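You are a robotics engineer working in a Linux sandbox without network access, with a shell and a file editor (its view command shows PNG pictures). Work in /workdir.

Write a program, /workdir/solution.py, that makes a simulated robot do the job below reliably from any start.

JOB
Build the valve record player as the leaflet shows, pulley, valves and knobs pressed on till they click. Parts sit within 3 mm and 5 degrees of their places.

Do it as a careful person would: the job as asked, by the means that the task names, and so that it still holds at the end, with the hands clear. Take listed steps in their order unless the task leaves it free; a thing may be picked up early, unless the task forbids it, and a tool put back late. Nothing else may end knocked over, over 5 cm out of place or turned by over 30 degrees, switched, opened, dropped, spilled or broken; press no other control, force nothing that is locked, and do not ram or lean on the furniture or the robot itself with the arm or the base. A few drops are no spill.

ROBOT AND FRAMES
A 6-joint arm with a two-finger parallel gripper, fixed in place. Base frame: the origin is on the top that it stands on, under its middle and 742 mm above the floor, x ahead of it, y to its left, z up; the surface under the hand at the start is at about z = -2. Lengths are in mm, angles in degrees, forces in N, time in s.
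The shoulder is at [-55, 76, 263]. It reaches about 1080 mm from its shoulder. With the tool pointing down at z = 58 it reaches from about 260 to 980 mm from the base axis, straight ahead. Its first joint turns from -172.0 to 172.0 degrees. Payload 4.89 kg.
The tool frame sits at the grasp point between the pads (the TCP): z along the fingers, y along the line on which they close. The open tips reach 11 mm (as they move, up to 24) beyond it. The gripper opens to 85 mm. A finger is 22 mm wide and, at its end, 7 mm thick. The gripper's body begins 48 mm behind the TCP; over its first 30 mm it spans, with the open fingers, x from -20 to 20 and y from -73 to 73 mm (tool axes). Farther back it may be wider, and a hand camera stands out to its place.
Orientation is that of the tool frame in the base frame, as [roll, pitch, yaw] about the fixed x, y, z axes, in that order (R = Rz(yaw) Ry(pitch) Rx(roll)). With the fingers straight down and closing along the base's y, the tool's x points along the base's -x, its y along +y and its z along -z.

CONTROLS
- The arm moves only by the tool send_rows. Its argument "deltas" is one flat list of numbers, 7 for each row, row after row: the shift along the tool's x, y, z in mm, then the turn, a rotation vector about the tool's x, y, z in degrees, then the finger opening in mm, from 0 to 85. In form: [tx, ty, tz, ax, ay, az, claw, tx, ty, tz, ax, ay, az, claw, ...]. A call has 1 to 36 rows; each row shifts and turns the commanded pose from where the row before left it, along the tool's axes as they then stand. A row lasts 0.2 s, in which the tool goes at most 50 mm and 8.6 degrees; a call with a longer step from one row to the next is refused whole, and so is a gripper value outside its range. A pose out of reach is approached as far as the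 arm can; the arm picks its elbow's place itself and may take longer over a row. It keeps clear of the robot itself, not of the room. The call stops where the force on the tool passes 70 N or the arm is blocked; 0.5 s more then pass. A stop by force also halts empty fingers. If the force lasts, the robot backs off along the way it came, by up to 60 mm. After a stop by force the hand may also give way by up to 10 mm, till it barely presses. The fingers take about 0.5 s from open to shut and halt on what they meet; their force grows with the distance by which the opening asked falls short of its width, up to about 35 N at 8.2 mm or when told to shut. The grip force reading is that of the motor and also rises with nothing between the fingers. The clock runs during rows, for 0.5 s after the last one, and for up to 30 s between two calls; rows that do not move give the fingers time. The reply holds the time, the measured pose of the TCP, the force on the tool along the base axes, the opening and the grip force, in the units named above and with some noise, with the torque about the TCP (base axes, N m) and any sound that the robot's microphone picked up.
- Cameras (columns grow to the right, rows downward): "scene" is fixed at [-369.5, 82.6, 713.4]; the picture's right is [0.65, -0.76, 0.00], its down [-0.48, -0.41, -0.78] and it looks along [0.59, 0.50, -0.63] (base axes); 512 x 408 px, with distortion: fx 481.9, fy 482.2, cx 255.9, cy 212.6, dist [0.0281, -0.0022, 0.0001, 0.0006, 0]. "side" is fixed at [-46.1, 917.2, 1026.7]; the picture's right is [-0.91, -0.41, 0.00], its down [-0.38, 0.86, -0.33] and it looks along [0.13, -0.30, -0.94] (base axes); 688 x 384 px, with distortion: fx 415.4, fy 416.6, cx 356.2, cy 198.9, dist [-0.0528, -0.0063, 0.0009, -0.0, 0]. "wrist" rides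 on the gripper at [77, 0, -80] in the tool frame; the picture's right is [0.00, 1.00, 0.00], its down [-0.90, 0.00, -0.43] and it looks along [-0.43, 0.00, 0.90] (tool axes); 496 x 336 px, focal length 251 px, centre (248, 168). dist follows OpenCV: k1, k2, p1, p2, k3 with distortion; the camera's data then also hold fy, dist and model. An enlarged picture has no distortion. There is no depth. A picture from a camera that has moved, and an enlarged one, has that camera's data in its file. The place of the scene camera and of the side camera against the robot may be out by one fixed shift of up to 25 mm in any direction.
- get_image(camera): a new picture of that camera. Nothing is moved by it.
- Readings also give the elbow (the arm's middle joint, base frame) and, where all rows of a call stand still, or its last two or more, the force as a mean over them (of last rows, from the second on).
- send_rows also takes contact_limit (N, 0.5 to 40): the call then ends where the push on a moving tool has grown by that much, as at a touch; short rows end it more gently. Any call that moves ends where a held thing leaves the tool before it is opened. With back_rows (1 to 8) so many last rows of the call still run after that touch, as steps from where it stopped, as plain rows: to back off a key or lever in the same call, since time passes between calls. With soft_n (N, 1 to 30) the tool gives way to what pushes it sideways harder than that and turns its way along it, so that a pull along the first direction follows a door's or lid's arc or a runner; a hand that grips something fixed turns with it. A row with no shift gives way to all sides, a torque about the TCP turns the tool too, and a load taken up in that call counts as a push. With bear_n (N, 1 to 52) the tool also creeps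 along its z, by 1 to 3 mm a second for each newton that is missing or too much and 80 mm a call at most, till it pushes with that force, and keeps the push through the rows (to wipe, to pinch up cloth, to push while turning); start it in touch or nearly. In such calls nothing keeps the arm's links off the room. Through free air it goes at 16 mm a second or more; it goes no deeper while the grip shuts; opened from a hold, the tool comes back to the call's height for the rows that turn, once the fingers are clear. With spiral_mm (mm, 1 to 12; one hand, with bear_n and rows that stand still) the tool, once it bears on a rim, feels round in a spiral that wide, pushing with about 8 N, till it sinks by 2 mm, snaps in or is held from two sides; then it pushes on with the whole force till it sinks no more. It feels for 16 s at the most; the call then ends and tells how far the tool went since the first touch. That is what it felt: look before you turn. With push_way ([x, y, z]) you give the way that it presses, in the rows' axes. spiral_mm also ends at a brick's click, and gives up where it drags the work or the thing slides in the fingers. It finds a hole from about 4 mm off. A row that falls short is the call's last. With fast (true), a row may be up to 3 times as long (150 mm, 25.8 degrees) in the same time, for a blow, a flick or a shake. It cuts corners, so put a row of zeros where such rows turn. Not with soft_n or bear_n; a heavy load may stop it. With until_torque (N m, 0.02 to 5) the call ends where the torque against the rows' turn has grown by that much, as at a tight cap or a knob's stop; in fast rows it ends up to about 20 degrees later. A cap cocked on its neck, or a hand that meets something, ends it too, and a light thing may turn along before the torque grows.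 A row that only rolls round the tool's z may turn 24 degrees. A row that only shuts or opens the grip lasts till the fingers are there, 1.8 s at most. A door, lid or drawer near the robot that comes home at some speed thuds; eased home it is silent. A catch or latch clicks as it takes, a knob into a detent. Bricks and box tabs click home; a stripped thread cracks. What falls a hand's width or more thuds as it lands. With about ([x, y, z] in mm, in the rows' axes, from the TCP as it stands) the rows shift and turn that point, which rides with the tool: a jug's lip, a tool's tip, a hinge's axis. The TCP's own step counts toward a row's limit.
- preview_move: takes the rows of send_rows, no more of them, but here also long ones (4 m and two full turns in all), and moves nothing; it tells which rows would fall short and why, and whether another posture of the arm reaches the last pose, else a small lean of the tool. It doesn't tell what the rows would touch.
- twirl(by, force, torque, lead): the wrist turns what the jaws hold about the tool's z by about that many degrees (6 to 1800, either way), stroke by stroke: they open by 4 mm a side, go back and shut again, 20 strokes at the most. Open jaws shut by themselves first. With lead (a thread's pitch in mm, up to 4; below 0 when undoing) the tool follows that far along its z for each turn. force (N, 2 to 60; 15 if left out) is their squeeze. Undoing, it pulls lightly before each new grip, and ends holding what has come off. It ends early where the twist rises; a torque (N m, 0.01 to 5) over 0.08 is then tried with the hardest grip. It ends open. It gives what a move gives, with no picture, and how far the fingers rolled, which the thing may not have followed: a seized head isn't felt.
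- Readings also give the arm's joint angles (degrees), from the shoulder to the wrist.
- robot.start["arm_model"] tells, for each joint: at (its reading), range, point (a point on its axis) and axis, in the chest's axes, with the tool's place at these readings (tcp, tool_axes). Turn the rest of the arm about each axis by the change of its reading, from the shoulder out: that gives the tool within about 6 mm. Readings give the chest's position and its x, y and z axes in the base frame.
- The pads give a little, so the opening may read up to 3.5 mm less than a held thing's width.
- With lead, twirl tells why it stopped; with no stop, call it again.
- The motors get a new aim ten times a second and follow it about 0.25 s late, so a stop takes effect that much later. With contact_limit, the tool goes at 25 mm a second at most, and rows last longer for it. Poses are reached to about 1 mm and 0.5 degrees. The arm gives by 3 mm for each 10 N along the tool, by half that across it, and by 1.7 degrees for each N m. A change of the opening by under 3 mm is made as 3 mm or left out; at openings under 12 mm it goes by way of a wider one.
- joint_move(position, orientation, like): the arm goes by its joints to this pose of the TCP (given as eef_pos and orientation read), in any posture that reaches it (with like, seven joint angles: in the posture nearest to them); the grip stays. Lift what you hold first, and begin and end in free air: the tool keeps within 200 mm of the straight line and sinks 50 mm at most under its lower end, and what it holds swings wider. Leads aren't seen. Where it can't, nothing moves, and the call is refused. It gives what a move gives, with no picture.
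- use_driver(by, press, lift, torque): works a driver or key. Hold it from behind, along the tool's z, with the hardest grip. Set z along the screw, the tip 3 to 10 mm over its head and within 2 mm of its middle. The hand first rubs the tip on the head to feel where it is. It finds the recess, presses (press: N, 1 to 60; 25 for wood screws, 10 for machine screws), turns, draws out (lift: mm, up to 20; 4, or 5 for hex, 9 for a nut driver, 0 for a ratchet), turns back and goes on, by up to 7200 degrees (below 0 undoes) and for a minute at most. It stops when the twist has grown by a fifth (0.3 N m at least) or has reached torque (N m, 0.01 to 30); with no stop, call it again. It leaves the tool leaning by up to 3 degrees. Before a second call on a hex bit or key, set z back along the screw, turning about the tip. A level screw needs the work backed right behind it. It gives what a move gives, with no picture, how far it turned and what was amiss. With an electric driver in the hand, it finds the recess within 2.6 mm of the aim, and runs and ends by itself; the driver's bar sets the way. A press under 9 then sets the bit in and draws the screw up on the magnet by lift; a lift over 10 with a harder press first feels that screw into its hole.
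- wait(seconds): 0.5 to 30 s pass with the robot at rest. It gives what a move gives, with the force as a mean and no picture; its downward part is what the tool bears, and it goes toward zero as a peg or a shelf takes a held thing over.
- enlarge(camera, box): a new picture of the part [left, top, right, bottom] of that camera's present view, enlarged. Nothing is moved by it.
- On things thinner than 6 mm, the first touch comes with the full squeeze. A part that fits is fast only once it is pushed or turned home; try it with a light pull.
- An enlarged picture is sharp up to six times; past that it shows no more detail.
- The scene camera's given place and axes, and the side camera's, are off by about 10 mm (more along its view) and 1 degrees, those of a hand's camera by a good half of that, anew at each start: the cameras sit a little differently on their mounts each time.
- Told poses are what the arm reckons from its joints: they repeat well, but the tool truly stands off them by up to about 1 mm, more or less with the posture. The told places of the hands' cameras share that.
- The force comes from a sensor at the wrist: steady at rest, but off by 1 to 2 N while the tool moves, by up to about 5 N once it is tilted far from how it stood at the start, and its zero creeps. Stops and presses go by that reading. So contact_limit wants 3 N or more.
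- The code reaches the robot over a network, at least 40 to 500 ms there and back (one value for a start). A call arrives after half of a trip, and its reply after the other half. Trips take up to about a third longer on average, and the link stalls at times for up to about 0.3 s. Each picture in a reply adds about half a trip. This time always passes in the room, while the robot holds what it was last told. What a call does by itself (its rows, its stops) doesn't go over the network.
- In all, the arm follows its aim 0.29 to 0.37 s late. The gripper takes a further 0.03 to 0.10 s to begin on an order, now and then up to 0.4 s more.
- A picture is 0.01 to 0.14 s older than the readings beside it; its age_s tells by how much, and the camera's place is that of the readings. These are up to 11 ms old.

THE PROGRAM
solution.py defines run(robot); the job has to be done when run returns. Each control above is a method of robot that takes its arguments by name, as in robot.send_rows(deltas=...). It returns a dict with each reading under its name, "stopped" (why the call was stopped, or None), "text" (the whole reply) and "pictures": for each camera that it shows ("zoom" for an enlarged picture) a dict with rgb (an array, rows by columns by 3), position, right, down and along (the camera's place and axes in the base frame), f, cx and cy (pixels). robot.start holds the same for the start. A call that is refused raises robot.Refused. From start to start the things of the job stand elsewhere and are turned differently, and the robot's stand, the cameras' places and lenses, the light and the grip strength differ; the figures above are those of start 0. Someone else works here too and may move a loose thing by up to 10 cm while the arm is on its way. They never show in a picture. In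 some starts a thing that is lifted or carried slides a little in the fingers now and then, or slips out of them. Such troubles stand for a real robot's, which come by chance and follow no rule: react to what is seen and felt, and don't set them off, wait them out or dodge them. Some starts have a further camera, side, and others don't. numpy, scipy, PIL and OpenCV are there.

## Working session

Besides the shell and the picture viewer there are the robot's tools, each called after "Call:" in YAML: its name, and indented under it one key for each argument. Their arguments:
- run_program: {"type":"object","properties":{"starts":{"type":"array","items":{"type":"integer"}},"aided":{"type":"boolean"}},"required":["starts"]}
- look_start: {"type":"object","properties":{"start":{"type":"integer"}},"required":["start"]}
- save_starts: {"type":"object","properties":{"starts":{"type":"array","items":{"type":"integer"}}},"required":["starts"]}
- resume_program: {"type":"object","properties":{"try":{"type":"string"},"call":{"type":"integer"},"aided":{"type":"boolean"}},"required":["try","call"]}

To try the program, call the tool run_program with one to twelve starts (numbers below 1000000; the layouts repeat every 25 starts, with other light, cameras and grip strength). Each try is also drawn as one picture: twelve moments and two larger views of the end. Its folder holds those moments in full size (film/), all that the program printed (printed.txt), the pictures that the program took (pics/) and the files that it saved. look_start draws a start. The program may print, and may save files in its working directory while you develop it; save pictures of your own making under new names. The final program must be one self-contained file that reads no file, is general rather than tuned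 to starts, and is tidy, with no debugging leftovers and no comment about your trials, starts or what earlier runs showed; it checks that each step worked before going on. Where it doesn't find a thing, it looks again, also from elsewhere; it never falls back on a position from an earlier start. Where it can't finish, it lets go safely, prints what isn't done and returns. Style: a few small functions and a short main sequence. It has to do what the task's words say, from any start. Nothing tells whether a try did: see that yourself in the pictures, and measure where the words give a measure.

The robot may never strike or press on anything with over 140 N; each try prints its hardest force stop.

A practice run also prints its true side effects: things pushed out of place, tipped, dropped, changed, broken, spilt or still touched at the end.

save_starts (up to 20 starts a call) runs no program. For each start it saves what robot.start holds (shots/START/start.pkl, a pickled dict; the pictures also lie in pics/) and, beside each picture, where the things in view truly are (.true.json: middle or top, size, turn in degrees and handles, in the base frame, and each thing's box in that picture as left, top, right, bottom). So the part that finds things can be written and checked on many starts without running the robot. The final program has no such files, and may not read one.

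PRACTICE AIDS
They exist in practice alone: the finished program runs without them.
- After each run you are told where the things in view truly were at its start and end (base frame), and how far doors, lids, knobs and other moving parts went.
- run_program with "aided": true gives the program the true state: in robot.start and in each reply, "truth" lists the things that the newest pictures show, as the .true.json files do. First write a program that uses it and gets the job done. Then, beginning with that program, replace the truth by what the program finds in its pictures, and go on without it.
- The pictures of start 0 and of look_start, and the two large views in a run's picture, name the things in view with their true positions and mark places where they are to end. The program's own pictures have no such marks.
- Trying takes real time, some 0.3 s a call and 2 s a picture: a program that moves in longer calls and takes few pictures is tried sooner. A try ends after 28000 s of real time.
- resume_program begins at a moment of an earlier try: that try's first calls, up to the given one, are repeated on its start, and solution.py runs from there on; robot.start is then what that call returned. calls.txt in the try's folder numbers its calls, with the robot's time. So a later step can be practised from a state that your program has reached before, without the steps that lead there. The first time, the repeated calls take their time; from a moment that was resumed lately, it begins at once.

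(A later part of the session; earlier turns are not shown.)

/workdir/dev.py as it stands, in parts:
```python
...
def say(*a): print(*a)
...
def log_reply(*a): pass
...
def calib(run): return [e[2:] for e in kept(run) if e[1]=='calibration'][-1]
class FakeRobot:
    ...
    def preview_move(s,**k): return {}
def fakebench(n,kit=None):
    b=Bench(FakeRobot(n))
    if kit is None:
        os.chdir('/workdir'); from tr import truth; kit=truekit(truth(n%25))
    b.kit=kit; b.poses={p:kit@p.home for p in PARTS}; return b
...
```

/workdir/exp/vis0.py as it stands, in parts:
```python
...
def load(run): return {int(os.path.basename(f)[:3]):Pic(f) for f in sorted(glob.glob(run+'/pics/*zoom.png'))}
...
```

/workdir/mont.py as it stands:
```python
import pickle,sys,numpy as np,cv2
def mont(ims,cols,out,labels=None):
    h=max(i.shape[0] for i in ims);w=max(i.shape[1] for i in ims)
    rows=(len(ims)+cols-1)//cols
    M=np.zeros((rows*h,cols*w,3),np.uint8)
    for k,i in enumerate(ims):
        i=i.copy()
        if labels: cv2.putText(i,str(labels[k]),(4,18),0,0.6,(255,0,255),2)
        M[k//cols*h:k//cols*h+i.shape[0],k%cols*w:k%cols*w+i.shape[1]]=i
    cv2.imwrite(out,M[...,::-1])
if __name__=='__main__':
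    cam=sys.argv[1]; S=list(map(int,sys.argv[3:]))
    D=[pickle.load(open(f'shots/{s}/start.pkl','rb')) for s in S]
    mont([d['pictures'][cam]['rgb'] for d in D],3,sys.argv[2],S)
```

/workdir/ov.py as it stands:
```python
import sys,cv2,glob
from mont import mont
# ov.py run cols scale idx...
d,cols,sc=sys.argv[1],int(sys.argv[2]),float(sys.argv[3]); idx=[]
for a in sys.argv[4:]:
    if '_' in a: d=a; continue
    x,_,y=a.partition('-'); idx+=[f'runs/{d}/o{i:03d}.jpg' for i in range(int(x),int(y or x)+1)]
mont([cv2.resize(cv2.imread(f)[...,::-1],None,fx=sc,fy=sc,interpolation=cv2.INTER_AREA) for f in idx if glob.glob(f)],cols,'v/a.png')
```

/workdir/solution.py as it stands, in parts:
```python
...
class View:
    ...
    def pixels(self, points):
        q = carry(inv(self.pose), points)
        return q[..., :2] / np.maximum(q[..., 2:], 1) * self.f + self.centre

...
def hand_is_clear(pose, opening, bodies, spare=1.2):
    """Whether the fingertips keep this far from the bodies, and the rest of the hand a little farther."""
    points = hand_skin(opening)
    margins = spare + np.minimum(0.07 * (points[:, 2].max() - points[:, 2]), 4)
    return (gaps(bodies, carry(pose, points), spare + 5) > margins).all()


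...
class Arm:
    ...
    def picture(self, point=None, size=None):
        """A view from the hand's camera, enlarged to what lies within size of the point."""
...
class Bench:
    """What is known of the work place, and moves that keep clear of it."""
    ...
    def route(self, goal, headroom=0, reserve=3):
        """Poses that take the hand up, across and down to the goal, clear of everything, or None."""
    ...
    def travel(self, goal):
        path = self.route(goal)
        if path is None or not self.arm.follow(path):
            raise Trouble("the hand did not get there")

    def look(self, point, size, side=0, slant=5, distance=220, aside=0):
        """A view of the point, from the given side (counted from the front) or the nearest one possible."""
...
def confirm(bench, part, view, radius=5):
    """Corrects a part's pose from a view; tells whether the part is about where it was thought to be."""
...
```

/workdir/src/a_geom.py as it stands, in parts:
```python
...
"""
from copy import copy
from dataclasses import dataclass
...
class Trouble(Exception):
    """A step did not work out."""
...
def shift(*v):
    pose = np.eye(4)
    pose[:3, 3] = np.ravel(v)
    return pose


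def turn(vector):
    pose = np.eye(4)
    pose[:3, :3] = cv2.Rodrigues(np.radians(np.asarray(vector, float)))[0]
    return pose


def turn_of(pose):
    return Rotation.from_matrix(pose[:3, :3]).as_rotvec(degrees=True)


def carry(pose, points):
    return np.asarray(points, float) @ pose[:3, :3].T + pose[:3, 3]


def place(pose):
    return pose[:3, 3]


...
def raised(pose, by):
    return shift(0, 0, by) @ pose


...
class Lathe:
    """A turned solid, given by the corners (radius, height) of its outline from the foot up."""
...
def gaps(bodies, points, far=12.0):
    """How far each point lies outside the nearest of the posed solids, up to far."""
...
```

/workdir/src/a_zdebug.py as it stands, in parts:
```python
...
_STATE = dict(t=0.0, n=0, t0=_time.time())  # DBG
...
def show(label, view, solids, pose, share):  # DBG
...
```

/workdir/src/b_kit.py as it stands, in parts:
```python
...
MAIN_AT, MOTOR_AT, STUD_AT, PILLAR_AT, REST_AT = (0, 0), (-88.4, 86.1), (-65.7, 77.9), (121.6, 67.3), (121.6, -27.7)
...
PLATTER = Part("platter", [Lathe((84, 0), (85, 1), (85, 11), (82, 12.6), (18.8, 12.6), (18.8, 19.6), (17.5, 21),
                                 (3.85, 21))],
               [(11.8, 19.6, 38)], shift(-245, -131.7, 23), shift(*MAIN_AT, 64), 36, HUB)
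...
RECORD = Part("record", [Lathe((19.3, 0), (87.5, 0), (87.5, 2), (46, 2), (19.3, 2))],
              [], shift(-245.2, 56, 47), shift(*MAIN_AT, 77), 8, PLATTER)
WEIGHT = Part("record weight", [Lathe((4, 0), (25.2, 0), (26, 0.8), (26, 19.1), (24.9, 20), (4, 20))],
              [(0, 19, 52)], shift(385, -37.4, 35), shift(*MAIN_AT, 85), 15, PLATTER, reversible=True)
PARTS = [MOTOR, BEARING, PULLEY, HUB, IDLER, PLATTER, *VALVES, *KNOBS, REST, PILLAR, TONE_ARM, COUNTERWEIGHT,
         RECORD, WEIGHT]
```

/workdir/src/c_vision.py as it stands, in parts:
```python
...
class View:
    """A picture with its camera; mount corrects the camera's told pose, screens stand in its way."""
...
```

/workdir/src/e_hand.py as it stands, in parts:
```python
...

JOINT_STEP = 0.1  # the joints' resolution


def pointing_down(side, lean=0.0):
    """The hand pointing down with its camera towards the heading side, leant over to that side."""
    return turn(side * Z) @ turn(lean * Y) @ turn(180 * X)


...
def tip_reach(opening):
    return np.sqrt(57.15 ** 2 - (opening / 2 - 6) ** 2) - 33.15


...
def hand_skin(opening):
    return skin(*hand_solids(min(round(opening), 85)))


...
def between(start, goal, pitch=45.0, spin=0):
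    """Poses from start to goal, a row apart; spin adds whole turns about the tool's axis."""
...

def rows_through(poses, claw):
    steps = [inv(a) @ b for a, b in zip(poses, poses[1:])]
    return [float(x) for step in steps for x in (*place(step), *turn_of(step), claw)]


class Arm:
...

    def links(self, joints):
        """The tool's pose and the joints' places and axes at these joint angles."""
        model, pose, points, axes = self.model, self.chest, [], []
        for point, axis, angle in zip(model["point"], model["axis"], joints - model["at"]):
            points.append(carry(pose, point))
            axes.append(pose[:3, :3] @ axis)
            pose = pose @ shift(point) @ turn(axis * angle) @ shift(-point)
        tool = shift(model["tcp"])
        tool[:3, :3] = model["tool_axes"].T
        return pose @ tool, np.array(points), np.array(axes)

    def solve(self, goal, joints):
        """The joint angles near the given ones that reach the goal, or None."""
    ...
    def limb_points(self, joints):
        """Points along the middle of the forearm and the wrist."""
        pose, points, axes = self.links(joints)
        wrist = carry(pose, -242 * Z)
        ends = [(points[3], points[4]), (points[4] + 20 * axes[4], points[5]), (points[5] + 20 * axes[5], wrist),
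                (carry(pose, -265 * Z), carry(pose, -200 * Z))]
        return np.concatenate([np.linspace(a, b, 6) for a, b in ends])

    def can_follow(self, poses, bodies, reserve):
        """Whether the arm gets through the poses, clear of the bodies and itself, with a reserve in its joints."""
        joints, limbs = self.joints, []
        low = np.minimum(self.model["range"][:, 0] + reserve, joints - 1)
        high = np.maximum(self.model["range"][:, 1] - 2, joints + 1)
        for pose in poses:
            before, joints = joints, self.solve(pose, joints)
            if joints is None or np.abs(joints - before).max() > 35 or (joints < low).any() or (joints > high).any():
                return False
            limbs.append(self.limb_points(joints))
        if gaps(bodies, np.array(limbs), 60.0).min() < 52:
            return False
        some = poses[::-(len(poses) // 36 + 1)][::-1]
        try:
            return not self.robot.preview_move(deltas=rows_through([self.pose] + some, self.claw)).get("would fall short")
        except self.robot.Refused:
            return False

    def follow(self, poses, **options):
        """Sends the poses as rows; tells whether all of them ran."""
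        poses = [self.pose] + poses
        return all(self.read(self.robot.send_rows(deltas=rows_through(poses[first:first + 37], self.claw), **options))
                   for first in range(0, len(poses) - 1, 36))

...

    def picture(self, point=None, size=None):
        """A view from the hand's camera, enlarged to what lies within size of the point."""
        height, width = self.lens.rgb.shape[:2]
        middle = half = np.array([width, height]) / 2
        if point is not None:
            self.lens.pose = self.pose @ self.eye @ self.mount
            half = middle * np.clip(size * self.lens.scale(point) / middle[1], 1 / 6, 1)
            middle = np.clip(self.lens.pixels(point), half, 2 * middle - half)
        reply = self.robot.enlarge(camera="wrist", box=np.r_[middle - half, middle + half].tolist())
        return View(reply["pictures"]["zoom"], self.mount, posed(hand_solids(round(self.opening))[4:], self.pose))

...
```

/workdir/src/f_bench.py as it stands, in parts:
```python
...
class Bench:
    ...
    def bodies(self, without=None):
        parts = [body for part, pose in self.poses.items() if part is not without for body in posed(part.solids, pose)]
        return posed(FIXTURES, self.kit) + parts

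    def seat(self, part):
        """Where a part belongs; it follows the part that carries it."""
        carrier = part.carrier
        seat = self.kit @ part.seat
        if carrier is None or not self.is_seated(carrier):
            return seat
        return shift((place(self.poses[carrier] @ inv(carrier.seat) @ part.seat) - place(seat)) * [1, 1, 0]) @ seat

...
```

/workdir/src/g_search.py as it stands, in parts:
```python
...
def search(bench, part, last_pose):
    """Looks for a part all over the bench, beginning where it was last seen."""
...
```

```bash
cd /workdir && python3 - <<'E'
import re
def sub(f,a,b):
    s=open(f).read(); assert s.count(a)==1,(f,a,s.count(a)); open(f,'w').write(s.replace(a,b))
f='src/e_hand.py'
sub(f,'''JOINT_STEP = 0.1  # the joints' resolution


''','')
s=open(f).read()
a=s.index('def rows_through'); b=s.index('    def links')
s=s[:a]+'''def rows_through(poses, claws):
    steps = [inv(a) @ b for a, b in zip(poses, poses[1:])]
    return [float(x) for step, claw in zip(steps, np.broadcast_to(claws, len(steps)))
            for x in (*place(step), *turn_of(step), claw)]


class Arm:
    """pose is where the hand is, aimed where it was told to be."""

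    def __init__(self, robot):
        self.robot, self.claw, self.mount, self.clicks = robot, 85.0, np.eye(4), 0
        self.read(robot.start)
        self.model = {key: np.array(value, float) for key, value in robot.start["arm_model"].items()}
        self.chest = shift(robot.start["chest position"])
        self.lens = View(robot.start["pictures"]["wrist"])
        self.eye = inv(self.pose) @ self.lens.told

    def read(self, reply, aimed=None):
        """Takes in a reply; tells whether its call ran to the end."""
        rotation = Rotation.from_euler("xyz", reply["orientation"], degrees=True)
        self.pose = shift(reply["eef_pos"]) @ turn(rotation.as_rotvec(degrees=True))
        self.joints, self.opening = np.array(reply["joint angles"]), reply["opening"]
        self.force = np.array(reply.get("mean force", reply["wrist_force"]))
        self.clicks += bool(re.search("heard.*(click|snap)", reply["text"]))
        ran = not reply["stopped"] and "out of reach" not in reply["text"]
        self.aimed = aimed if ran and aimed is not None else self.pose
        log_reply(self, reply)  # DBG
        return ran

'''+s[b:]
a=s.index('    def follow'); b=s.index('    def picture')
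s=s[:a]+'''    def follow(self, poses, claws=None, **options):
        """Sends the poses as rows; tells whether all of them ran."""
        rows = rows_through([self.aimed] + poses, self.claw if claws is None else claws)
        self.claw, aimed = rows[-1], None if "bear_n" in options else poses[-1]
        return all(self.read(self.robot.send_rows(deltas=rows[first:first + 7 * 36], **options), aimed)
                   for first in range(0, len(rows), 7 * 36))

    def move(self, goal, pitch=20.0, **options):
        return self.follow(between(self.aimed, goal, pitch) + [goal], **options)

    def grip(self, opening):
        self.follow([self.aimed] * 2, np.clip(opening, 0, 85))

    def jump(self, goal, joints):
        angles = Rotation.from_matrix(goal[:3, :3]).as_euler("xyz", degrees=True)
        reply = self.robot.joint_move(position=place(goal).tolist(), orientation=angles.tolist(), like=joints.tolist())
        if not self.read(reply, goal):
            raise Trouble("the hand was stopped on its way")

    def aim(self, goal):
        """Goes to a pose close by, through free air, as exactly as the arm can."""
        self.jump(goal, self.joints)
        for _ in range(3):
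            miss = place(goal) - place(self.pose)
            if norm(miss[:2]) > 0.4:
                self.move(shift(0.5 * miss) @ self.aimed)
        say("      aim", place(goal) - place(self.pose))  # DBG

    def bend(self, joints):
        """Turns the joints evenly to these angles."""
        for step in np.linspace(self.joints, joints, 6)[1:]:
            self.jump(self.links(step)[0], step)

'''+s[b:]
s=s.replace("rows_through([self.pose] + some, self.claw)","rows_through([self.aimed] + some, self.claw)")
open(f,'w').write(s)
sub('src/a_geom.py','from copy import copy','import re\nfrom copy import copy')
f='src/b_kit.py'
sub(f,'shift(*MAIN_AT, 77), 8, PLATTER)','shift(*MAIN_AT, 76.3), 8, PLATTER)')
sub(f,'''[Lathe((4, 0), (25.2, 0),''','''[Lathe((20, 0), (25.2, 0),''')
sub(f,'shift(*MAIN_AT, 85), 15, PLATTER, reversible=True)','shift(*MAIN_AT, 78.3), 15, PLATTER)')
E
sed -n '690,712p' runs/012_start0/log.txt | cut -c1-200
cat > t.py <<'E'
from dev import *
BITE=13
def tipped(record,pivot,angle): return record@shift(-pivot,0,0)@turn(-angle*Y)@shift(pivot,0,0)
def under_rim(record,lean,opening,flip): return record@shift(87.5,0,0)@turn(-(90+lean)*Y)@shift(opening/2,0,BITE-tip_reach(opening))@turn(flip*Z)
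for n in (0,10,21,3,15,20):
    b=fakebench(n)
    for p in PARTS[:-2]: b.poses[p]=b.kit@p.seat
    arm=b.arm
    high=b.kit@shift(120,-60,300)@pointing_down(-90)
    j0=arm.joints
    for pose in between(arm.pose,high): j0=arm.solve(pose,j0)
    print(n, carry(inv(b.kit),(60,0,0)).round(),j0.round())
    if n==0:
      for d5 in (80,-80):
        for j7 in (0,90,-90):
            p,pts,_=arm.links(np.r_[j0[:4],j0[4]+d5,-90,j7]); q=inv(b.kit)@p; print(d5,j7,q[:3,3].round(),'x',q[:3,0],'z',q[:3,2],pts[4:,2].round())
    others=b.bodies(without=RECORD)
    for name in 'pick','place':
      for flip in (90,-90):
            row=[]
            for d in range(-90,-35,5):
                if name=='pick': tool=under_rim(tipped(b.kit@RECORD.home@turn(d*Z),30,12),0,2,flip); o=58
                else: tool=under_rim(tipped(b.kit@RECORD.seat@turn(d*Z),82,5),0,2,flip); o=6
                g=min(gaps(others,carry(tool,hand_skin(oo)),30.).min() for oo in (o,2))
                best=None
                for j7 in (90,-90):
                  j=np.r_[j0[:4],j0[4]+100,-90,j7]; st=arm.links(j)[0]
                  if st[2,1]*tool[2,1]<0: continue
                  ok=True
                  for pose in between(st,raised(tool,100))+between(raised(tool,100),tool):
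                    j2=arm.solve(pose,j)
                    if j2 is None or np.abs(j2-j).max()>35: ok=False;break
                    j=j2
                  if ok and ((j<arm.model['range'][:,0]-.1)|(j>arm.model['range'][:,1]+.1)).any(): row.append('%3d/lim'%g);continue
                  row.append('%3d/%3d/%2d'%(g,gaps(others,arm.limb_points(j),99.).min(),j[3]) if ok else '%3d/ --   '%g)
            print(name[:2],'%3d'%flip,*row)
E
python3 t.py
```

```text
 735.9       aim [ 1.06 -0.23 -0.03 -0.31 -0.08 -0.17] [-0.73  0.02 -0.13]
 737.0     . [209.4 280.3  56.3] [-0.4  0.9  1.2] 65.9 0.1 
 737.0       aim [-0.73  0.02 -0.13  0.11  0.19  0.33] [-0.53 -0.18  1.07]
 738.3     . [208.6 279.5  55.9] [-0.46  0.9   1.92] 52.1 30.0 
 738.3    in hand [ 0.43 -0.37  0.02] [ 0.01  0.09 -0.01] 0.74 free [ 0.17 -0.31  0.46] [ 0.02  0.14 -0.01] 0.84
 738.3   view 88 held record weight 0.74 real 1403
 743.7     . [274.2 661.6 132.9] [-0.1  1.  -1.9] 52.1 30.3 
 743.7    in hand [0.16 0.09 0.02] [ 0.01  0.11 -0.01] 0.76 free [-0.37  0.15  0.57] [ 0.02 -0.21 -0.02] 0.86
 743.7   view 89 held record weight 0.76 real 1412
 745.1     . [272.6 660.6 123.1] [-0.1  0.7 -1.5] 52.1 30.1 
 745.1       aim [ -1.94  -1.14 -10.45   0.01  -0.3   -0.02] [-0.34 -0.14 -0.65]
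 746.2     . [272.5 660.3 122. ] [-0.2  0.2 -1.4] 52.1 29.9 
 746.2       aim [-0.34 -0.14 -0.65  0.01 -0.3  -0.02] [-0.49  0.18  0.45]
 747.3     . [271.8 659.9 122.1] [ 0.1  0.7 -2. ] 52.1 30.0 
 747.3       aim [-0.49  0.18  0.45  0.05  0.4  -0.02] [0.46 0.56 0.35]
 748.4     . [272.3 660.7 117.5] [-0.7  0.9 -1.6] 52.1 30.6 
 748.4       aim [ 0.46  0.56 -4.65  0.01 -0.3  -0.02] [-0.19 -0.34 -0.05]
 748.4    entered 3.45 [-0.7  0.9 -1.6]
 750.2     . [272.4 660.6 104.9] [-0.9  1.1 -1.1] 52.1 30.0 
 750.2    left [ 0.25  0.14 -1.05] [-0.9  1.1 -1.1]
 751.5     . [272.4 660.7 104.9] [-0.56  0.6   0.51] 59.7 0.0 
 752.8     . [272.2 660.3 134.9] [-0.3  1.3  0.3] 59.7 0.0 
 752.8   view 90 record weight 0.22 real 1424
0 [ 674. -167.    0.] [ 61.  11.   0. 100. 111.  90.  65.]
80 0 [ 412. -194.  682.] x [ 0.16 -0.07 -0.98] z [ 0.89 -0.41  0.17] [542. 542. 658.]
80 90 [ 412. -194.  682.] x [0.42 0.91 0.  ] z [ 0.89 -0.41  0.17] [542. 542. 658.]
80 -90 [ 412. -194.  682.] x [-0.42 -0.91 -0.  ] z [ 0.89 -0.41  0.17] [542. 542. 658.]
-80 0 [-21.   5. 486.] x [ 0.16 -0.07  0.98] z [-0.9   0.41  0.17] [542. 542. 461.]
-80 90 [-21.   5. 486.] x [ 0.42  0.91 -0.  ] z [-0.9   0.41  0.17] [542. 542. 461.]
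-80 -90 [-21.   5. 486.] x [-0.42 -0.91  0.  ] z [-0.9   0.41  0.17] [542. 542. 461.]
pi  90  -5/ --     -5/ --     -5/ --     -5/ --      0/ --     10/lim  10/lim   2/lim  -9/lim -20/lim -22/lim
pi -90  -5/ --     -5/ --     -5/ --     -5/ --      0/ --     10/lim  10/lim   2/lim  -9/lim -20/lim -22/lim
pl  90   2/lim   2/lim   2/lim   2/lim   2/lim   2/lim   2/lim   2/lim   2/lim  -2/lim  -7/lim
pl -90   2/lim   2/lim   2/lim   2/lim   2/lim   2/lim   2/lim   2/lim   2/lim  -2/lim  -7/lim
10 [ 726. -232.    0.] [ 61.  20.   0.  88. 108.  90.  62.]
pi  90  -5/ --     -5/ --     -5/ --     -5/ --      0/ --     10/ --     10/ --      2/ --     -9/lim -20/lim -22/lim
pi -90  -5/ --     -5/ --     -5/ --     -5/ --      0/ --     10/ --     10/ --      2/ --     -9/lim -20/lim -22/lim
pl  90   2/lim   2/lim   2/lim   2/lim   2/lim   2/lim   2/lim   2/lim   2/lim  -2/lim  -7/lim
pl -90   2/lim   2/lim   2/lim   2/lim   2/lim   2/lim   2/lim   2/lim   2/lim  -2/lim  -7/lim
21 [ 704. -229.    0.] [ 67.  17.   0.  92. 109.  90.  61.]
pi  90  -5/ --     -5/ --     -5/ --     -5/ --      0/ --     10/ --     10/lim   2/lim  -9/lim -20/lim -22/lim
pi -90  -5/ --     -5/ --     -5/ --     -5/ --      0/ --     10/ --     10/lim   2/lim  -9/lim -20/lim -22/lim
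pl  90   2/lim   2/lim   2/lim   2/lim   2/lim   2/lim   2/lim   2/lim   2/lim  -2/lim  -7/lim
pl -90   2/lim   2/lim   2/lim   2/lim   2/lim   2/lim   2/lim   2/lim   2/lim  -2/lim  -7/lim
3 [ 710. -148.    0.] [ 66.  15.   0.  94. 110.  90.  69.]
pi  90  -5/ --     -5/ --     -5/ --     -5/ --      0/ --     10/ --     10/ --      2/lim  -9/lim -20/lim -22/lim
pi -90  -5/ --     -5/ --     -5/ --     -5/ --      0/ --     10/ --     10/ --      2/lim  -9/lim -20/lim -22/lim
pl  90   2/ --      2/lim   2/lim   2/lim   2/lim   2/lim   2/lim   2/lim   2/lim  -2/lim  -7/lim
pl -90   2/ --      2/lim   2/lim   2/lim   2/lim   2/lim   2/lim   2/lim   2/lim  -2/lim  -7/lim
15 [ 631. -165.    0.] [ 59.   5.   0. 106. 112.  90.  64.]
pi  90  -5/ --     -5/ --     -5/ --     -5/ --      0/lim  10/lim  10/lim   2/lim  -9/lim -20/lim -22/lim
pi -90  -5/ --     -5/ --     -5/ --     -5/ --      0/lim  10/lim  10/lim   2/lim  -9/lim -20/lim -22/lim
pl  90   2/lim   2/lim   2/lim   2/lim   2/lim   2/lim   2/lim   2/lim   2/lim  -2/lim  -7/lim
pl -90   2/lim   2/lim   2/lim   2/lim   2/lim   2/lim   2/lim   2/lim   2/lim  -2/lim  -7/lim
20 [ 655. -164.    0.] [ 22.   8.   0. 103. 111.  90.  65.]
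pi  90  -5/ --     -5/ --     -5/ --     -5/ --      0/ --     10/lim  10/lim   2/lim  -9/lim -20/lim -22/lim
pi -90  -5/ --     -5/ --     -5/ --     -5/ --      0/ --     10/lim  10/lim   2/lim  -9/lim -20/lim -22/lim
pl  90   2/lim   2/lim   2/lim   2/lim   2/lim   2/lim   2/lim   2/lim   2/lim  -2/lim  -7/lim
pl -90   2/lim   2/lim   2/lim   2/lim   2/lim   2/lim   2/lim   2/lim   2/lim  -2/lim  -7/lim
```

```bash
cd /workdir && sed -i 's/j0\[4\]+100/j0[4]-100/; s/for n in (0,10,21,3,15,20)/for n in (1,10,21,3,15)/; s/for flip in (90,-90):/for flip in (90,):/; s/range(-90,-35,5)/range(-76,-44,3)/' t.py && python3 t.py
```

```text
1 [ 660. -244.    0.] [ 18.  12.   0.  99. 110.  90.  58.]
pi  90  -5/ --     -5/ --      0/ --      9/ 93/22  10/ 97/33  10/ 97/41   7/ 93/47   2/ 84/53  -4/ 75/57 -12/ 69/61 -18/ 69/65
pl  90   2/ 99/86   2/ 99/90   2/ 96/94   2/ 91/98   2/ 84/101   2/ 77/105   2/ 75/108   2/ 75/111   2/ 75/113   1/ 75/116   0/ 75/118
10 [ 726. -232.    0.] [ 61.  20.   0.  88. 108.  90.  62.]
pi  90  -5/ --     -5/ --      0/ --      9/ --     10/ --     10/ --      7/ 93/ 9   2/ 84/25  -4/ 75/33 -12/ 69/40 -18/ 69/45
pl  90   2/ 99/70   2/ 99/76   2/ 96/80   2/ 91/85   2/ 84/88   2/ 77/92   2/ 75/95   2/ 75/99   2/ 75/102   1/ 75/104   0/ 75/107
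21 [ 704. -229.    0.] [ 67.  17.   0.  92. 109.  90.  61.]
pi  90  -5/ --     -5/ --      0/ --      9/ --     10/ --     10/ 97/15   7/ 93/28   2/ 84/36  -4/ 75/43 -12/ 69/48 -18/ 69/52
pl  90   2/ 99/75   2/ 99/80   2/ 96/85   2/ 91/89   2/ 84/92   2/ 77/96   2/ 75/99   2/ 75/103   2/ 75/105   1/ 75/108   0/ 75/111
3 [ 710. -148.    0.] [ 66.  15.   0.  94. 110.  90.  69.]
pi  90  -5/ --     -5/ --      0/ --      9/ --     10/ --     10/ --      7/ 93/18   2/ 84/30  -4/ 75/38 -12/ 69/44 -18/ 69/50
pl  90   2/ 99/65   2/ 99/72   2/ 96/78   2/ 91/83   2/ 84/87   2/ 77/91   2/ 75/95   2/ 75/98   2/ 75/102   1/ 75/105   0/ 75/108
15 [ 631. -165.    0.] [ 59.   5.   0. 106. 112.  90.  64.]
pi  90  -5/ --     -5/ --      0/ 93/20   9/ 93/33  10/ 97/42  10/ 97/49   7/ 93/55   2/ 84/60  -4/ 75/65 -12/ 69/69 -18/ 69/73
pl  90   2/ 99/85   2/ 99/90   2/ 96/95   2/ 91/99   2/ 84/103   2/ 77/107   2/ 75/110   2/ 75/113   2/ 75/116   1/ 75/119   0/ 75/122
```

```bash
cd /workdir && cat > src/j_record.py <<'E'


# ---------------------------------------------------------------- the record
# It is too wide for the fingers, so they pinch its rim by the faces, with the hand almost level.

POST_RADIUS, MAT_RADIUS = 30, 82


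def tipped(pose, pivot, angle):
    """The record with its +x side lifted, resting on an edge at x = -pivot."""
    return pose @ shift(-pivot, 0, 0) @ turn(-angle * Y) @ shift(pivot, 0, 0)


def under_rim(pose, opening, lean):
    """The hand's pose with its lower finger under the record's rim, leaning so much against the record."""
    rim = pose @ shift(87.5, 0, 0) @ turn(-(90 + lean) * Y)
    return rim @ shift(opening / 2, 0, 13 - tip_reach(opening)) @ turn(-90 * Z)


@contextmanager
def wrist_turned_over(bench):
    """Puts the wrist into the posture that keeps it above a level hand, and back afterwards."""
    arm = bench.arm
    bench.travel(bench.kit @ shift(120, -100, 330) @ pointing_down(-90))
    upright = arm.joints
    arm.bend(np.r_[upright[:4], upright[4] - 100, -90, -90])
    level = arm.pose
    try:
        yield
    finally:
        bench.travel(level)
        arm.bend(upright)


def take_record(bench):
    """Slides a finger under the rim and lifts it, closing the hand, till the record lies flat on that finger."""
    arm, others = bench.arm, bench.bodies(without=RECORD)
    for lean, side in product((12, 15, 18), range(29, 50, 3)):
        record = shift(place(bench.poses[RECORD])) @ turn((bench.front + side) * Z)
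        stages = np.linspace((-1.5, 4.7 * lean), (lean, 2), lean + 3)
        poses = [under_rim(tipped(record, POST_RADIUS, angle), opening, lean - angle) for angle, opening in stages]
        outside = poses[0] @ shift(0, 0, -24)
        if hand_is_clear(poses[0], stages[0, 1], others, 0) and bench.route(poses[0], reserve=15):
            break
    else:
        raise Trouble("the record lies where the hand cannot take it")
    say("record", lean, side)  # DBG
    arm.grip(stages[0, 1])
    bench.travel(raised(outside, 15))
    arm.aim(outside)
    if not arm.move(poses[0], 5, contact_limit=8):
        raise Trouble("something keeps the fingers from the record")
    snap(arm)  # DBG
    arm.follow(poses, stages[:, 1])
    arm.grip(0)
    snap(arm)  # DBG
    bench.load = RECORD, inv(arm.pose) @ tipped(record, POST_RADIUS, lean)
    del bench.poses[RECORD]


def put_record(bench):
    """Hooks the hole over the platter's boss, far side first, and draws the lower finger out from under it."""
    arm = bench.arm
    goal = tipped(bench.seat(RECORD) @ turn(-70 * Z), MAT_RADIUS, 5) @ shift(-0.7, 0, 0) @ inv(bench.load[1])
    bench.travel(raised(goal, 35))
    snap(arm)  # DBG
    arm.aim(raised(goal, 7))
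    arm.move(raised(arm.aimed, -7), 2, contact_limit=8)
    snap(arm)  # DBG
    arm.grip(7)
    snap(arm)  # DBG
    bench.poses[RECORD], bench.load = bench.seat(RECORD), None
    arm.move(arm.aimed @ shift(0, 0, -25), 2.5)
    snap(arm)  # DBG
E
cat >> src/a_zdebug.py <<'E'
def snap(arm):  # DBG
    if "scene" not in _STATE: _STATE["scene"] = View(arm.robot.start["pictures"]["scene"])  # DBG
    p = _STATE["scene"].pixels(carry(arm.pose, 60 * Z))  # DBG
    show("scene", View(arm.robot.enlarge(camera="scene", box=np.r_[p - [75, 50], p + [75, 50]].tolist())["pictures"]["zoom"]), None, None, 0)  # DBG
E
grep -n " 72[2-6]\.[0-9] s" runs/012_start0/calls.txt
cat > res.py <<'E'
# res.py run start nseated body.py  -> solution.py for resume_program
import sys
from dev import *
run,n,k,body=sys.argv[1],int(sys.argv[2]),int(sys.argv[3]),sys.argv[4]
kit,mount=calib(run); model=FakeRobot(n).start['arm_model']
s=''.join(open(f).read() for f in sorted(glob.glob('/workdir/src/[a-y]_*.py')))
s+=f'''
class Resumed:
    def __init__(s,r):
        s.r=r; s.start=dict(r.wait(seconds=0.5)); s.start['arm_model']={ {k:np.array(v).tolist() for k,v in model.items()}!r}
        s.start['pictures']={{c:r.get_image(camera=c)['pictures'][c] for c in ('scene','wrist')}}
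    def __getattr__(s,k): return getattr(s.r,k)
def resumed(robot):
    bench=Bench(Resumed(robot)); bench.kit=np.array({kit.tolist()}); bench.arm.mount=np.array({mount.tolist()}); bench.arm.claw=min(bench.arm.opening,85)
    bench.poses={{p:bench.kit@(p.seat if i<{k} else p.home) for i,p in enumerate(PARTS)}}; bench.clicked=set(PARTS[:{k}])
    return bench
'''
open('/workdir/solution.py','w').write(s+open(body).read())
E
cat > exp/r1.py <<'E'
def run(robot):
    bench=resumed(robot); arm=bench.arm
    print(confirm(bench,RECORD,bench.look(place(bench.poses[RECORD]),95,60,20,300)))
    with wrist_turned_over(bench):
        take_record(bench)
        arm.move(raised(arm.aimed,40)); show('wrist',arm.picture(),RECORD.solids,arm.pose@bench.load[1],0)
        put_record(bench)
    print(confirm(bench,RECORD,bench.look(place(bench.poses[RECORD]),95,0,10,250)))
    show('hole',arm.picture(place(bench.poses[RECORD]),30),None,None,0)
E
python3 res.py 012_start0 0 15 exp/r1.py
```

```text
793:793 722.0 s send_rows
794:794 723.3 s send_rows
795:795 724.5 s send_rows
796:796 724.6 s enlarge
797:797 725.2 s preview_move
798:798 725.3 s preview_move
799:799 726.8 s send_rows
800:800 726.9 s preview_moveTraceback (most recent call last):
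  File "/workdir/res.py", line 3, in <module>
    from dev import *
  File "/workdir/dev.py", line 3, in <module>
    for f in sorted(glob.glob('/workdir/src/[a-y]_*.py')): exec(compile(open(f).read(),f,'exec'))
                                                           ~~~~^^^^^^^^^^^^^^^^^^^^^^^^^^^^^^^^^^
  File "/workdir/src/j_record.py", line 20, in <module>
    @contextmanager
     ^^^^^^^^^^^^^^
NameError: name 'contextmanager' is not defined
```

```bash
cd /workdir && sed -i 's/^from copy import copy/from contextlib import contextmanager\nfrom copy import copy/' src/a_geom.py && python3 res.py 012_start0 0 15 exp/r1.py
```

```text
(no output)
```

Call:
resume_program:
  try: "012_start0"
  call: 795
  aided: true

```text
start 0: the program ran to its end; ended at 799 s after 52 calls; force stops 0; side effects: none; picture: runs/015_start0/film.png
truly, at the start (base frame, mm): main bearing middle [-8.0, 359.0, 13.0], turned 18.0 degrees; spindle hub middle [139.0, 284.0, 45.0], turned -94.0 degrees; drive motor middle [74.0, 354.0, 60.0], turned -94.0 degrees; vinyl single middle [345.0, 902.0, 48.0], turned -94.0 degrees; idler wheel middle [148.0, 414.0, 41.0], turned -94.0 degrees; arm pillar middle [358.0, 400.0, 49.0], turned -94.0 degrees; platter middle [158.0, 914.0, 34.0], turned -94.0 degrees; record weight middle [209.0, 279.0, 45.0], turned -94.0 degrees; tone arm middle [103.0, 632.0, 29.0], turned -4.0 degrees; arm rest middle [353.0, 335.0, 50.0], turned -94.0 degrees; counterweight middle [349.0, 270.0, 42.0], turned -94.0 degrees; motor pulley middle [70.0, 289.0, 41.0], turned -94.0 degrees; radio valve middle [288.0, 404.0, 58.0], turned -94.0 degrees; radio valve middle [283.0, 339.0, 58.0], turned -94.0 degrees; radio valve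 middle [279.0, 275.0, 58.0], turned -94.0 degrees; control knob middle [218.0, 409.0, 43.0], turned -94.0 degrees
truly, at the end (base frame, mm): main bearing middle [273.0, 661.0, 40.0], turned 12.0 degrees; spindle hub middle [272.0, 661.0, 65.0], turned -124.0 degrees; drive motor middle [366.0, 744.0, 48.0], turned -57.0 degrees; vinyl single middle [291.0, 665.0, 96.0], turned -103.0 degrees; idler wheel middle [355.0, 721.0, 67.0], turned -49.0 degrees; arm pillar middle [332.0, 535.0, 61.0], turned -139.0 degrees; platter middle [273.0, 661.0, 74.0], turned -124.0 degrees; record weight middle [210.0, 280.0, 45.0], turned -94.0 degrees; tone arm middle [272.0, 538.0, 87.0], turned -93.0 degrees; arm rest middle [237.0, 541.0, 61.0], turned -94.0 degrees; counterweight middle [364.0, 533.0, 90.0], turned -94.0 degrees; motor pulley middle [366.0, 744.0, 67.0], turned -64.0 degrees; radio valve middle [360.0, 481.0, 80.0], turned -94.0 degrees; radio valve middle [317.0, 484.0, 80.0], turned -94.0 degrees; radio valve middle [276.0, 487.0, 80.0], turned -94.0 degrees; control knob middle [232.0, 490.0, 58.0], turned -94.0 degrees
True
False
```

```bash
cd /workdir && cut -c1-200 runs/015_start0/log.txt; python3 ov.py 015_start0 3 0.85 1-10
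```

```text
 725.6     . [363.7 533.5 130.4] [-0.21  0.87  0.57] 28.9 0.1 
 730.0     . [304.  842.3 247. ] [-0.58  1.12  0.99] 28.9 0.1 
 730.0   view 1 record 0.92 real 1403
 730.0    off [-245.13   55.89   47.  ] [ 0.07 -0.11 -0.  ]
 733.9     . [163.5 549.  329.1] [-0.34  0.96  0.35] 28.9 0.1 
 735.5     . [  3.6 540.8 351.8] [ 0.9  0.4 -0.2] 28.9 0.0 
 737.2     . [-76.9 578.8 448.1] [ 0.3 -0.3 -0.2] 28.9 0.0 
 738.7     . [-41.7 657.  522.2] [-1.  -0.3  0.4] 28.9 0.0 
 740.3     . [ 77.8 708.7 507.3] [-1.8 -0.4  1. ] 28.9 0.0 
 741.9     . [212.1 659.8 431.4] [-2.   1.2  1.8] 28.9 0.1 
 741.9 record 12 29
 743.3     . [212.2 659.8 431.3] [-2.11  0.94  1.75] 56.8 0.0 
 748.1     . [243.7 854.3  93.2] [-1.8  1.2  1.7] 56.8 0.0 
 749.0     . [244.1 854.1  78.5] [-2.1  1.2  1.4] 56.8 0.0 
 750.0     . [243.1 855.   78.3] [-1.8  0.9  1.8] 56.8 0.1 
 751.1     . [243.9 854.1  78.3] [-2.   1.   1.4] 56.8 0.1 
 752.2     . [243.9 854.2  78.3] [-2.1  0.8  1.4] 56.8 0.1 
 752.2       aim [-0.25  0.3   0.04]
 754.1     . [264.7 864.4  73.6] [-2.4  1.1  1.5] 56.8 0.0 
 754.1   view 2 scene 0 real 1418
 760.2     . [258.1 861.9  74.8] [-1.2  1.3  1. ] 3.6 1.2 
 766.1     . [258.1 862.   74.8] [-1.28  1.37  1.13] 2.1 7.0 
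 766.1   view 3 scene 0 real 1457
 767.6     . [257.9 862.  114.4] [-2.   1.4  0.2] 2.1 7.3 
 767.6   view 4 wrist 0 real 1461
 771.7     . [178.5 634.8 127.3] [-2.1  1.   1. ] 2.1 7.3 
 771.7   view 5 scene 0 real 1466
 772.8     . [178.8 635.  100.3] [-1.9  1.4  1. ] 2.1 6.9 
 773.8     . [178.8 634.9 100.3] [-1.8  1.   1. ] 2.1 7.4 
 774.9     . [180.2 634.7  99.7] [-2.1  1.3  1. ] 2.1 7.2 
 776.0     . [178.7 634.8  99.7] [-1.7  1.7  1.1] 2.1 7.3 
 776.0       aim [ 0.49 -0.01  0.41]
 777.7     . [178.8 634.6  93.6] [-1.9  1.5  1.8] 2.1 7.6 
 777.7   view 6 scene 0 real 1476
 779.5     . [178.7 634.6  93.8] [-1.76  1.27  1.87] 7.6 0.2 
 779.5   view 7 scene 0 real 1481
 782.5     . [171.4 632.4  93.4] [-1.5  1.5  0.6] 7.6 0.0 
 782.5   view 8 scene 0 real 1483
 788.0     . [227.9 663.9 430.2] [-1.75  0.64  1.32] 7.6 0.1 
 789.5     . [ 91.1 711.3 505.4] [-0.9 -0.3  1. ] 7.6 0.1 
 791.2     . [-31.8 659.6 519.4] [ 0.2 -0.6  1. ] 7.6 0.0 
 792.8     . [-69.1 580.6 446. ] [0.1 0.6 0.1] 7.6 0.0 
 794.4     . [  8.7 542.3 351. ] [0.1 0.7 0.6] 7.6 0.1 
 795.9     . [163.8 549.  329. ] [-0.3  0.8 -0.2] 7.6 0.0 
 798.7     . [299.5 659.1 239. ] [-0.34  1.24  0.92] 7.6 0.0 
 798.7   view 9 record 0.09 real 1496
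 798.7    off [-4.04  2.95 76.3 ] [-4.04  2.95  0.  ]
 798.7   view 10 hole 0 real 1496
```

View /workdir/v/a.png

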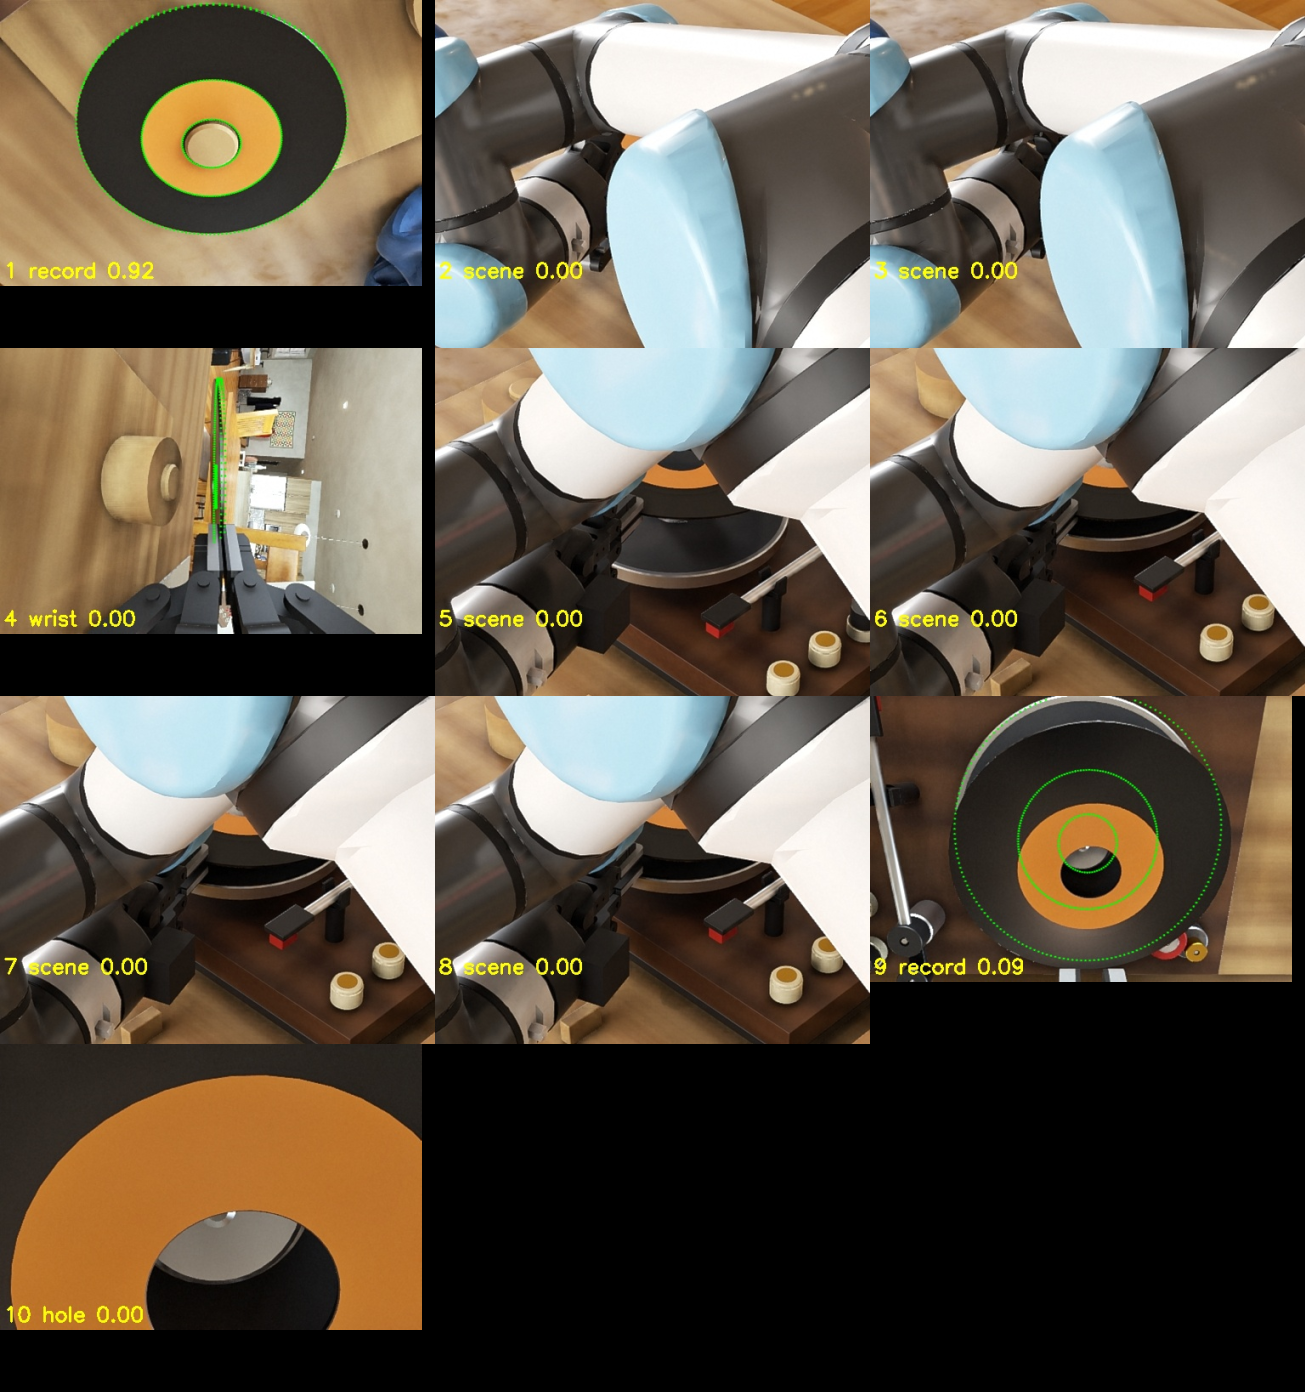

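```bash
cd /workdir && grep -n " 7[78][0-9]\.[0-9] s" runs/015_start0/calls.txt | tr '\n' ';'; cat > exp/r2.py <<'E'
def run(robot):
    bench=resumed(robot); arm=bench.arm
    print(arm.joints)
    goal=arm.aimed @ shift(0, 0, -25)
    rows=rows_through([arm.aimed]+between(arm.aimed,goal,2.5)+[goal],7)
    print(np.reshape(rows,(-1,7))[:3])
    print(robot.preview_move(deltas=rows)['text'])
    print(robot.send_rows(deltas=rows)['text'])
    print(robot.wait(seconds=1)['eef_pos'])
E
python3 res.py 012_start0 0 15 exp/r2.py
```

```text
825:825 771.7 s send_rows;826:826 771.8 s enlarge;827:827 772.8 s joint_move;828:828 773.8 s send_rows;829:829 774.9 s send_rows;830:830 776.0 s send_rows;831:831 777.7 s send_rows;832:832 777.7 s enlarge;833:833 779.5 s send_rows;834:834 779.5 s enlarge;835:835 782.5 s send_rows;836:836 782.5 s enlarge;837:837 782.7 s preview_move;838:838 788.0 s send_rows;839:839 789.5 s joint_move;
```

Call:
resume_program:
  try: "015_start0"
  call: 833
  aided: true

```text
start 0: the program ran to its end; ended at 785 s after 6 calls; force stops 0; side effects: none; picture: runs/016_start0/film.png
truly, at the start (base frame, mm): main bearing middle [-8.0, 359.0, 13.0], turned 18.0 degrees; spindle hub middle [139.0, 284.0, 45.0], turned -94.0 degrees; drive motor middle [74.0, 354.0, 60.0], turned -94.0 degrees; vinyl single middle [345.0, 902.0, 48.0], turned -94.0 degrees; idler wheel middle [148.0, 414.0, 41.0], turned -94.0 degrees; arm pillar middle [358.0, 400.0, 49.0], turned -94.0 degrees; platter middle [158.0, 914.0, 34.0], turned -94.0 degrees; record weight middle [209.0, 279.0, 45.0], turned -94.0 degrees; tone arm middle [103.0, 632.0, 29.0], turned -4.0 degrees; arm rest middle [353.0, 335.0, 50.0], turned -94.0 degrees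; counterweight middle [349.0, 270.0, 42.0], turned -94.0 degrees; motor pulley middle [70.0, 289.0, 41.0], turned -94.0 degrees; radio valve middle [288.0, 404.0, 58.0], turned -94.0 degrees; radio valve middle [283.0, 339.0, 58.0], turned -94.0 degrees; radio valve middle [279.0, 275.0, 58.0], turned -94.0 degrees; control knob middle [218.0, 409.0, 43.0], turned -94.0 degrees
truly, at the end (base frame, mm): spindle hub middle [272.0, 661.0, 65.0], turned -124.0 degrees; drive motor middle [366.0, 744.0, 48.0], turned -57.0 degrees; vinyl single middle [278.0, 662.0, 85.0], turned -103.0 degrees; idler wheel middle [355.0, 721.0, 67.0], turned -48.0 degrees; arm pillar middle [332.0, 535.0, 61.0], turned -139.0 degrees; platter middle [273.0, 661.0, 74.0], turned -124.0 degrees; record weight middle [210.0, 280.0, 45.0], turned -94.0 degrees; tone arm middle [272.0, 538.0, 87.0], turned -93.0 degrees; arm rest middle [237.0, 541.0, 61.0], turned -94.0 degrees; counterweight middle [364.0, 533.0, 90.0], turned -94.0 degrees; motor pulley middle [366.0, 744.0, 67.0], turned -64.0 degrees; radio valve middle [360.0, 481.0, 80.0], turned -94.0 degrees; radio valve middle [317.0, 484.0, 80.0], turned -94.0 degrees; radio valve middle [276.0, 487.0, 80.0], turned -94.0 degrees; control knob middle [232.0, 490.0, 58.0], turned -94.0 degrees; control knob middle [189.0, 493.0, 58.0], turned -94.0 degrees
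[  87.9   53.6    0.    87.5   36.3 -161.1  -76.2]
[[ 0.  -0.  -2.5 -0.  -0.  -0.   7. ]
 [ 0.   0.  -2.5 -0.   0.  -0.   7. ]
 [ 0.  -0.  -2.5  0.  -0.  -0.   7. ]]
every row is in reach
time_s: 783.7
eef_pos: [171.2, 632.3, 93.4]
orientation: [94.7, 0.3, 106.2]
wrist_force: [-1.6, 1.7, 0.2]
torque: [0.06, -0.05, -0.37]
opening: 7.6
gripper_force: 0.0
joint angles: [88.6, 53.7, 0.0, 87.4, 35.7, -161.8, -75.6]
elbow: [61.0, 342.0, 515.1]
joints allow a turn about the tool's z of: [0.0, 0.0]
chest position: [0.1, -0.0, 263.1]
chest axes: [[1.0, 0.0, 0.0], [0.0, 1.0, 0.0], [0.0, 0.0, 1.0]]
[171.2, 632.2, 93.4]
```

```bash
cd /workdir && python3 - <<'E'
def sub(f,a,b):
    s=open(f).read(); assert s.count(a)==1,(f,a,s.count(a)); open(f,'w').write(s.replace(a,b))
s=open('src/a_zdebug.py').read(); s=s[:s.index('def snap')]+'''def snap(arm):  # DBG
    r = arm.robot.get_image(camera="wrist"); show("wrist", View(r["pictures"]["wrist"], arm.mount), None, None, 0)  # DBG
    for t in r.get("truth", []):  # DBG
        if t["name"] == "vinyl single": say("   TRUE record", t["centre"], "in hand", carry(inv(arm.pose), t["centre"]))  # DBG
'''
open('src/a_zdebug.py','w').write(s)
f='src/j_record.py'
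sub(f,'''    arm.follow(poses, stages[:, 1])
    arm.grip(0)
''','''    arm.follow(poses + poses[-1:], [*stages[:-1, 1], 0, 0])
''')
sub(f,'turn(-70 * Z)','turn(-55 * Z)')
sub('src/e_hand.py','''        self.chest = shift''','''        self.model["range"][5] = -155, 155  # bent farther, the hand meets the forearm
        self.chest = shift''')
E
grep -n " 74[12]\.[0-9] s" runs/015_start0/calls.txt | tr '\n' ';'
cat > exp/r1.py <<'E'
def run(robot):
    bench=resumed(robot); arm=bench.arm
    take_record(bench); say(place(bench.load[1]))
    put_record(bench); say(arm.joints)
E
python3 res.py 012_start0 0 15 exp/r1.py
```

```text
808:808 741.9 s joint_move;809:809 742.0 s preview_move;
```

Call:
resume_program:
  try: "015_start0"
  call: 808
  aided: true

```text
start 0: the program ran to its end; ended at 771 s after 23 calls; force stops 0; side effects: none; picture: runs/017_start0/film.png
truly, at the start (base frame, mm): main bearing middle [-8.0, 359.0, 13.0], turned 18.0 degrees; spindle hub middle [139.0, 284.0, 45.0], turned -94.0 degrees; drive motor middle [74.0, 354.0, 60.0], turned -94.0 degrees; vinyl single middle [345.0, 902.0, 48.0], turned -94.0 degrees; idler wheel middle [148.0, 414.0, 41.0], turned -94.0 degrees; arm pillar middle [358.0, 400.0, 49.0], turned -94.0 degrees; platter middle [158.0, 914.0, 34.0], turned -94.0 degrees; record weight middle [209.0, 279.0, 45.0], turned -94.0 degrees; tone arm middle [103.0, 632.0, 29.0], turned -4.0 degrees; arm rest middle [353.0, 335.0, 50.0], turned -94.0 degrees; counterweight middle [349.0, 270.0, 42.0], turned -94.0 degrees; motor pulley middle [70.0, 289.0, 41.0], turned -94.0 degrees; radio valve middle [288.0, 404.0, 58.0], turned -94.0 degrees; radio valve middle [283.0, 339.0, 58.0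], turned -94.0 degrees; radio valve middle [279.0, 275.0, 58.0], turned -94.0 degrees; control knob middle [218.0, 409.0, 43.0], turned -94.0 degrees
truly, at the end (base frame, mm): spindle hub middle [273.0, 661.0, 65.0], turned -124.0 degrees; drive motor middle [366.0, 744.0, 48.0], turned -57.0 degrees; vinyl single middle [277.0, 664.0, 85.0], turned -94.0 degrees; idler wheel middle [355.0, 721.0, 67.0], turned -48.0 degrees; arm pillar middle [332.0, 535.0, 61.0], turned -139.0 degrees; platter middle [273.0, 661.0, 74.0], turned -124.0 degrees; record weight middle [210.0, 280.0, 45.0], turned -94.0 degrees; tone arm middle [272.0, 538.0, 87.0], turned -93.0 degrees; arm rest middle [237.0, 541.0, 61.0], turned -94.0 degrees; counterweight middle [364.0, 533.0, 90.0], turned -94.0 degrees; motor pulley middle [366.0, 744.0, 67.0], turned -64.0 degrees; radio valve middle [360.0, 481.0, 80.0], turned -94.0 degrees; radio valve middle [317.0, 484.0, 80.0], turned -94.0 degrees; radio valve middle [276.0, 487.0, 80.0], turned -94.0 degrees; control knob middle [232.0, 490.0, 58.0], turned -94.0 degrees; control knob middle [189.0, 493.0, 58.0], turned -94.0 degrees
```

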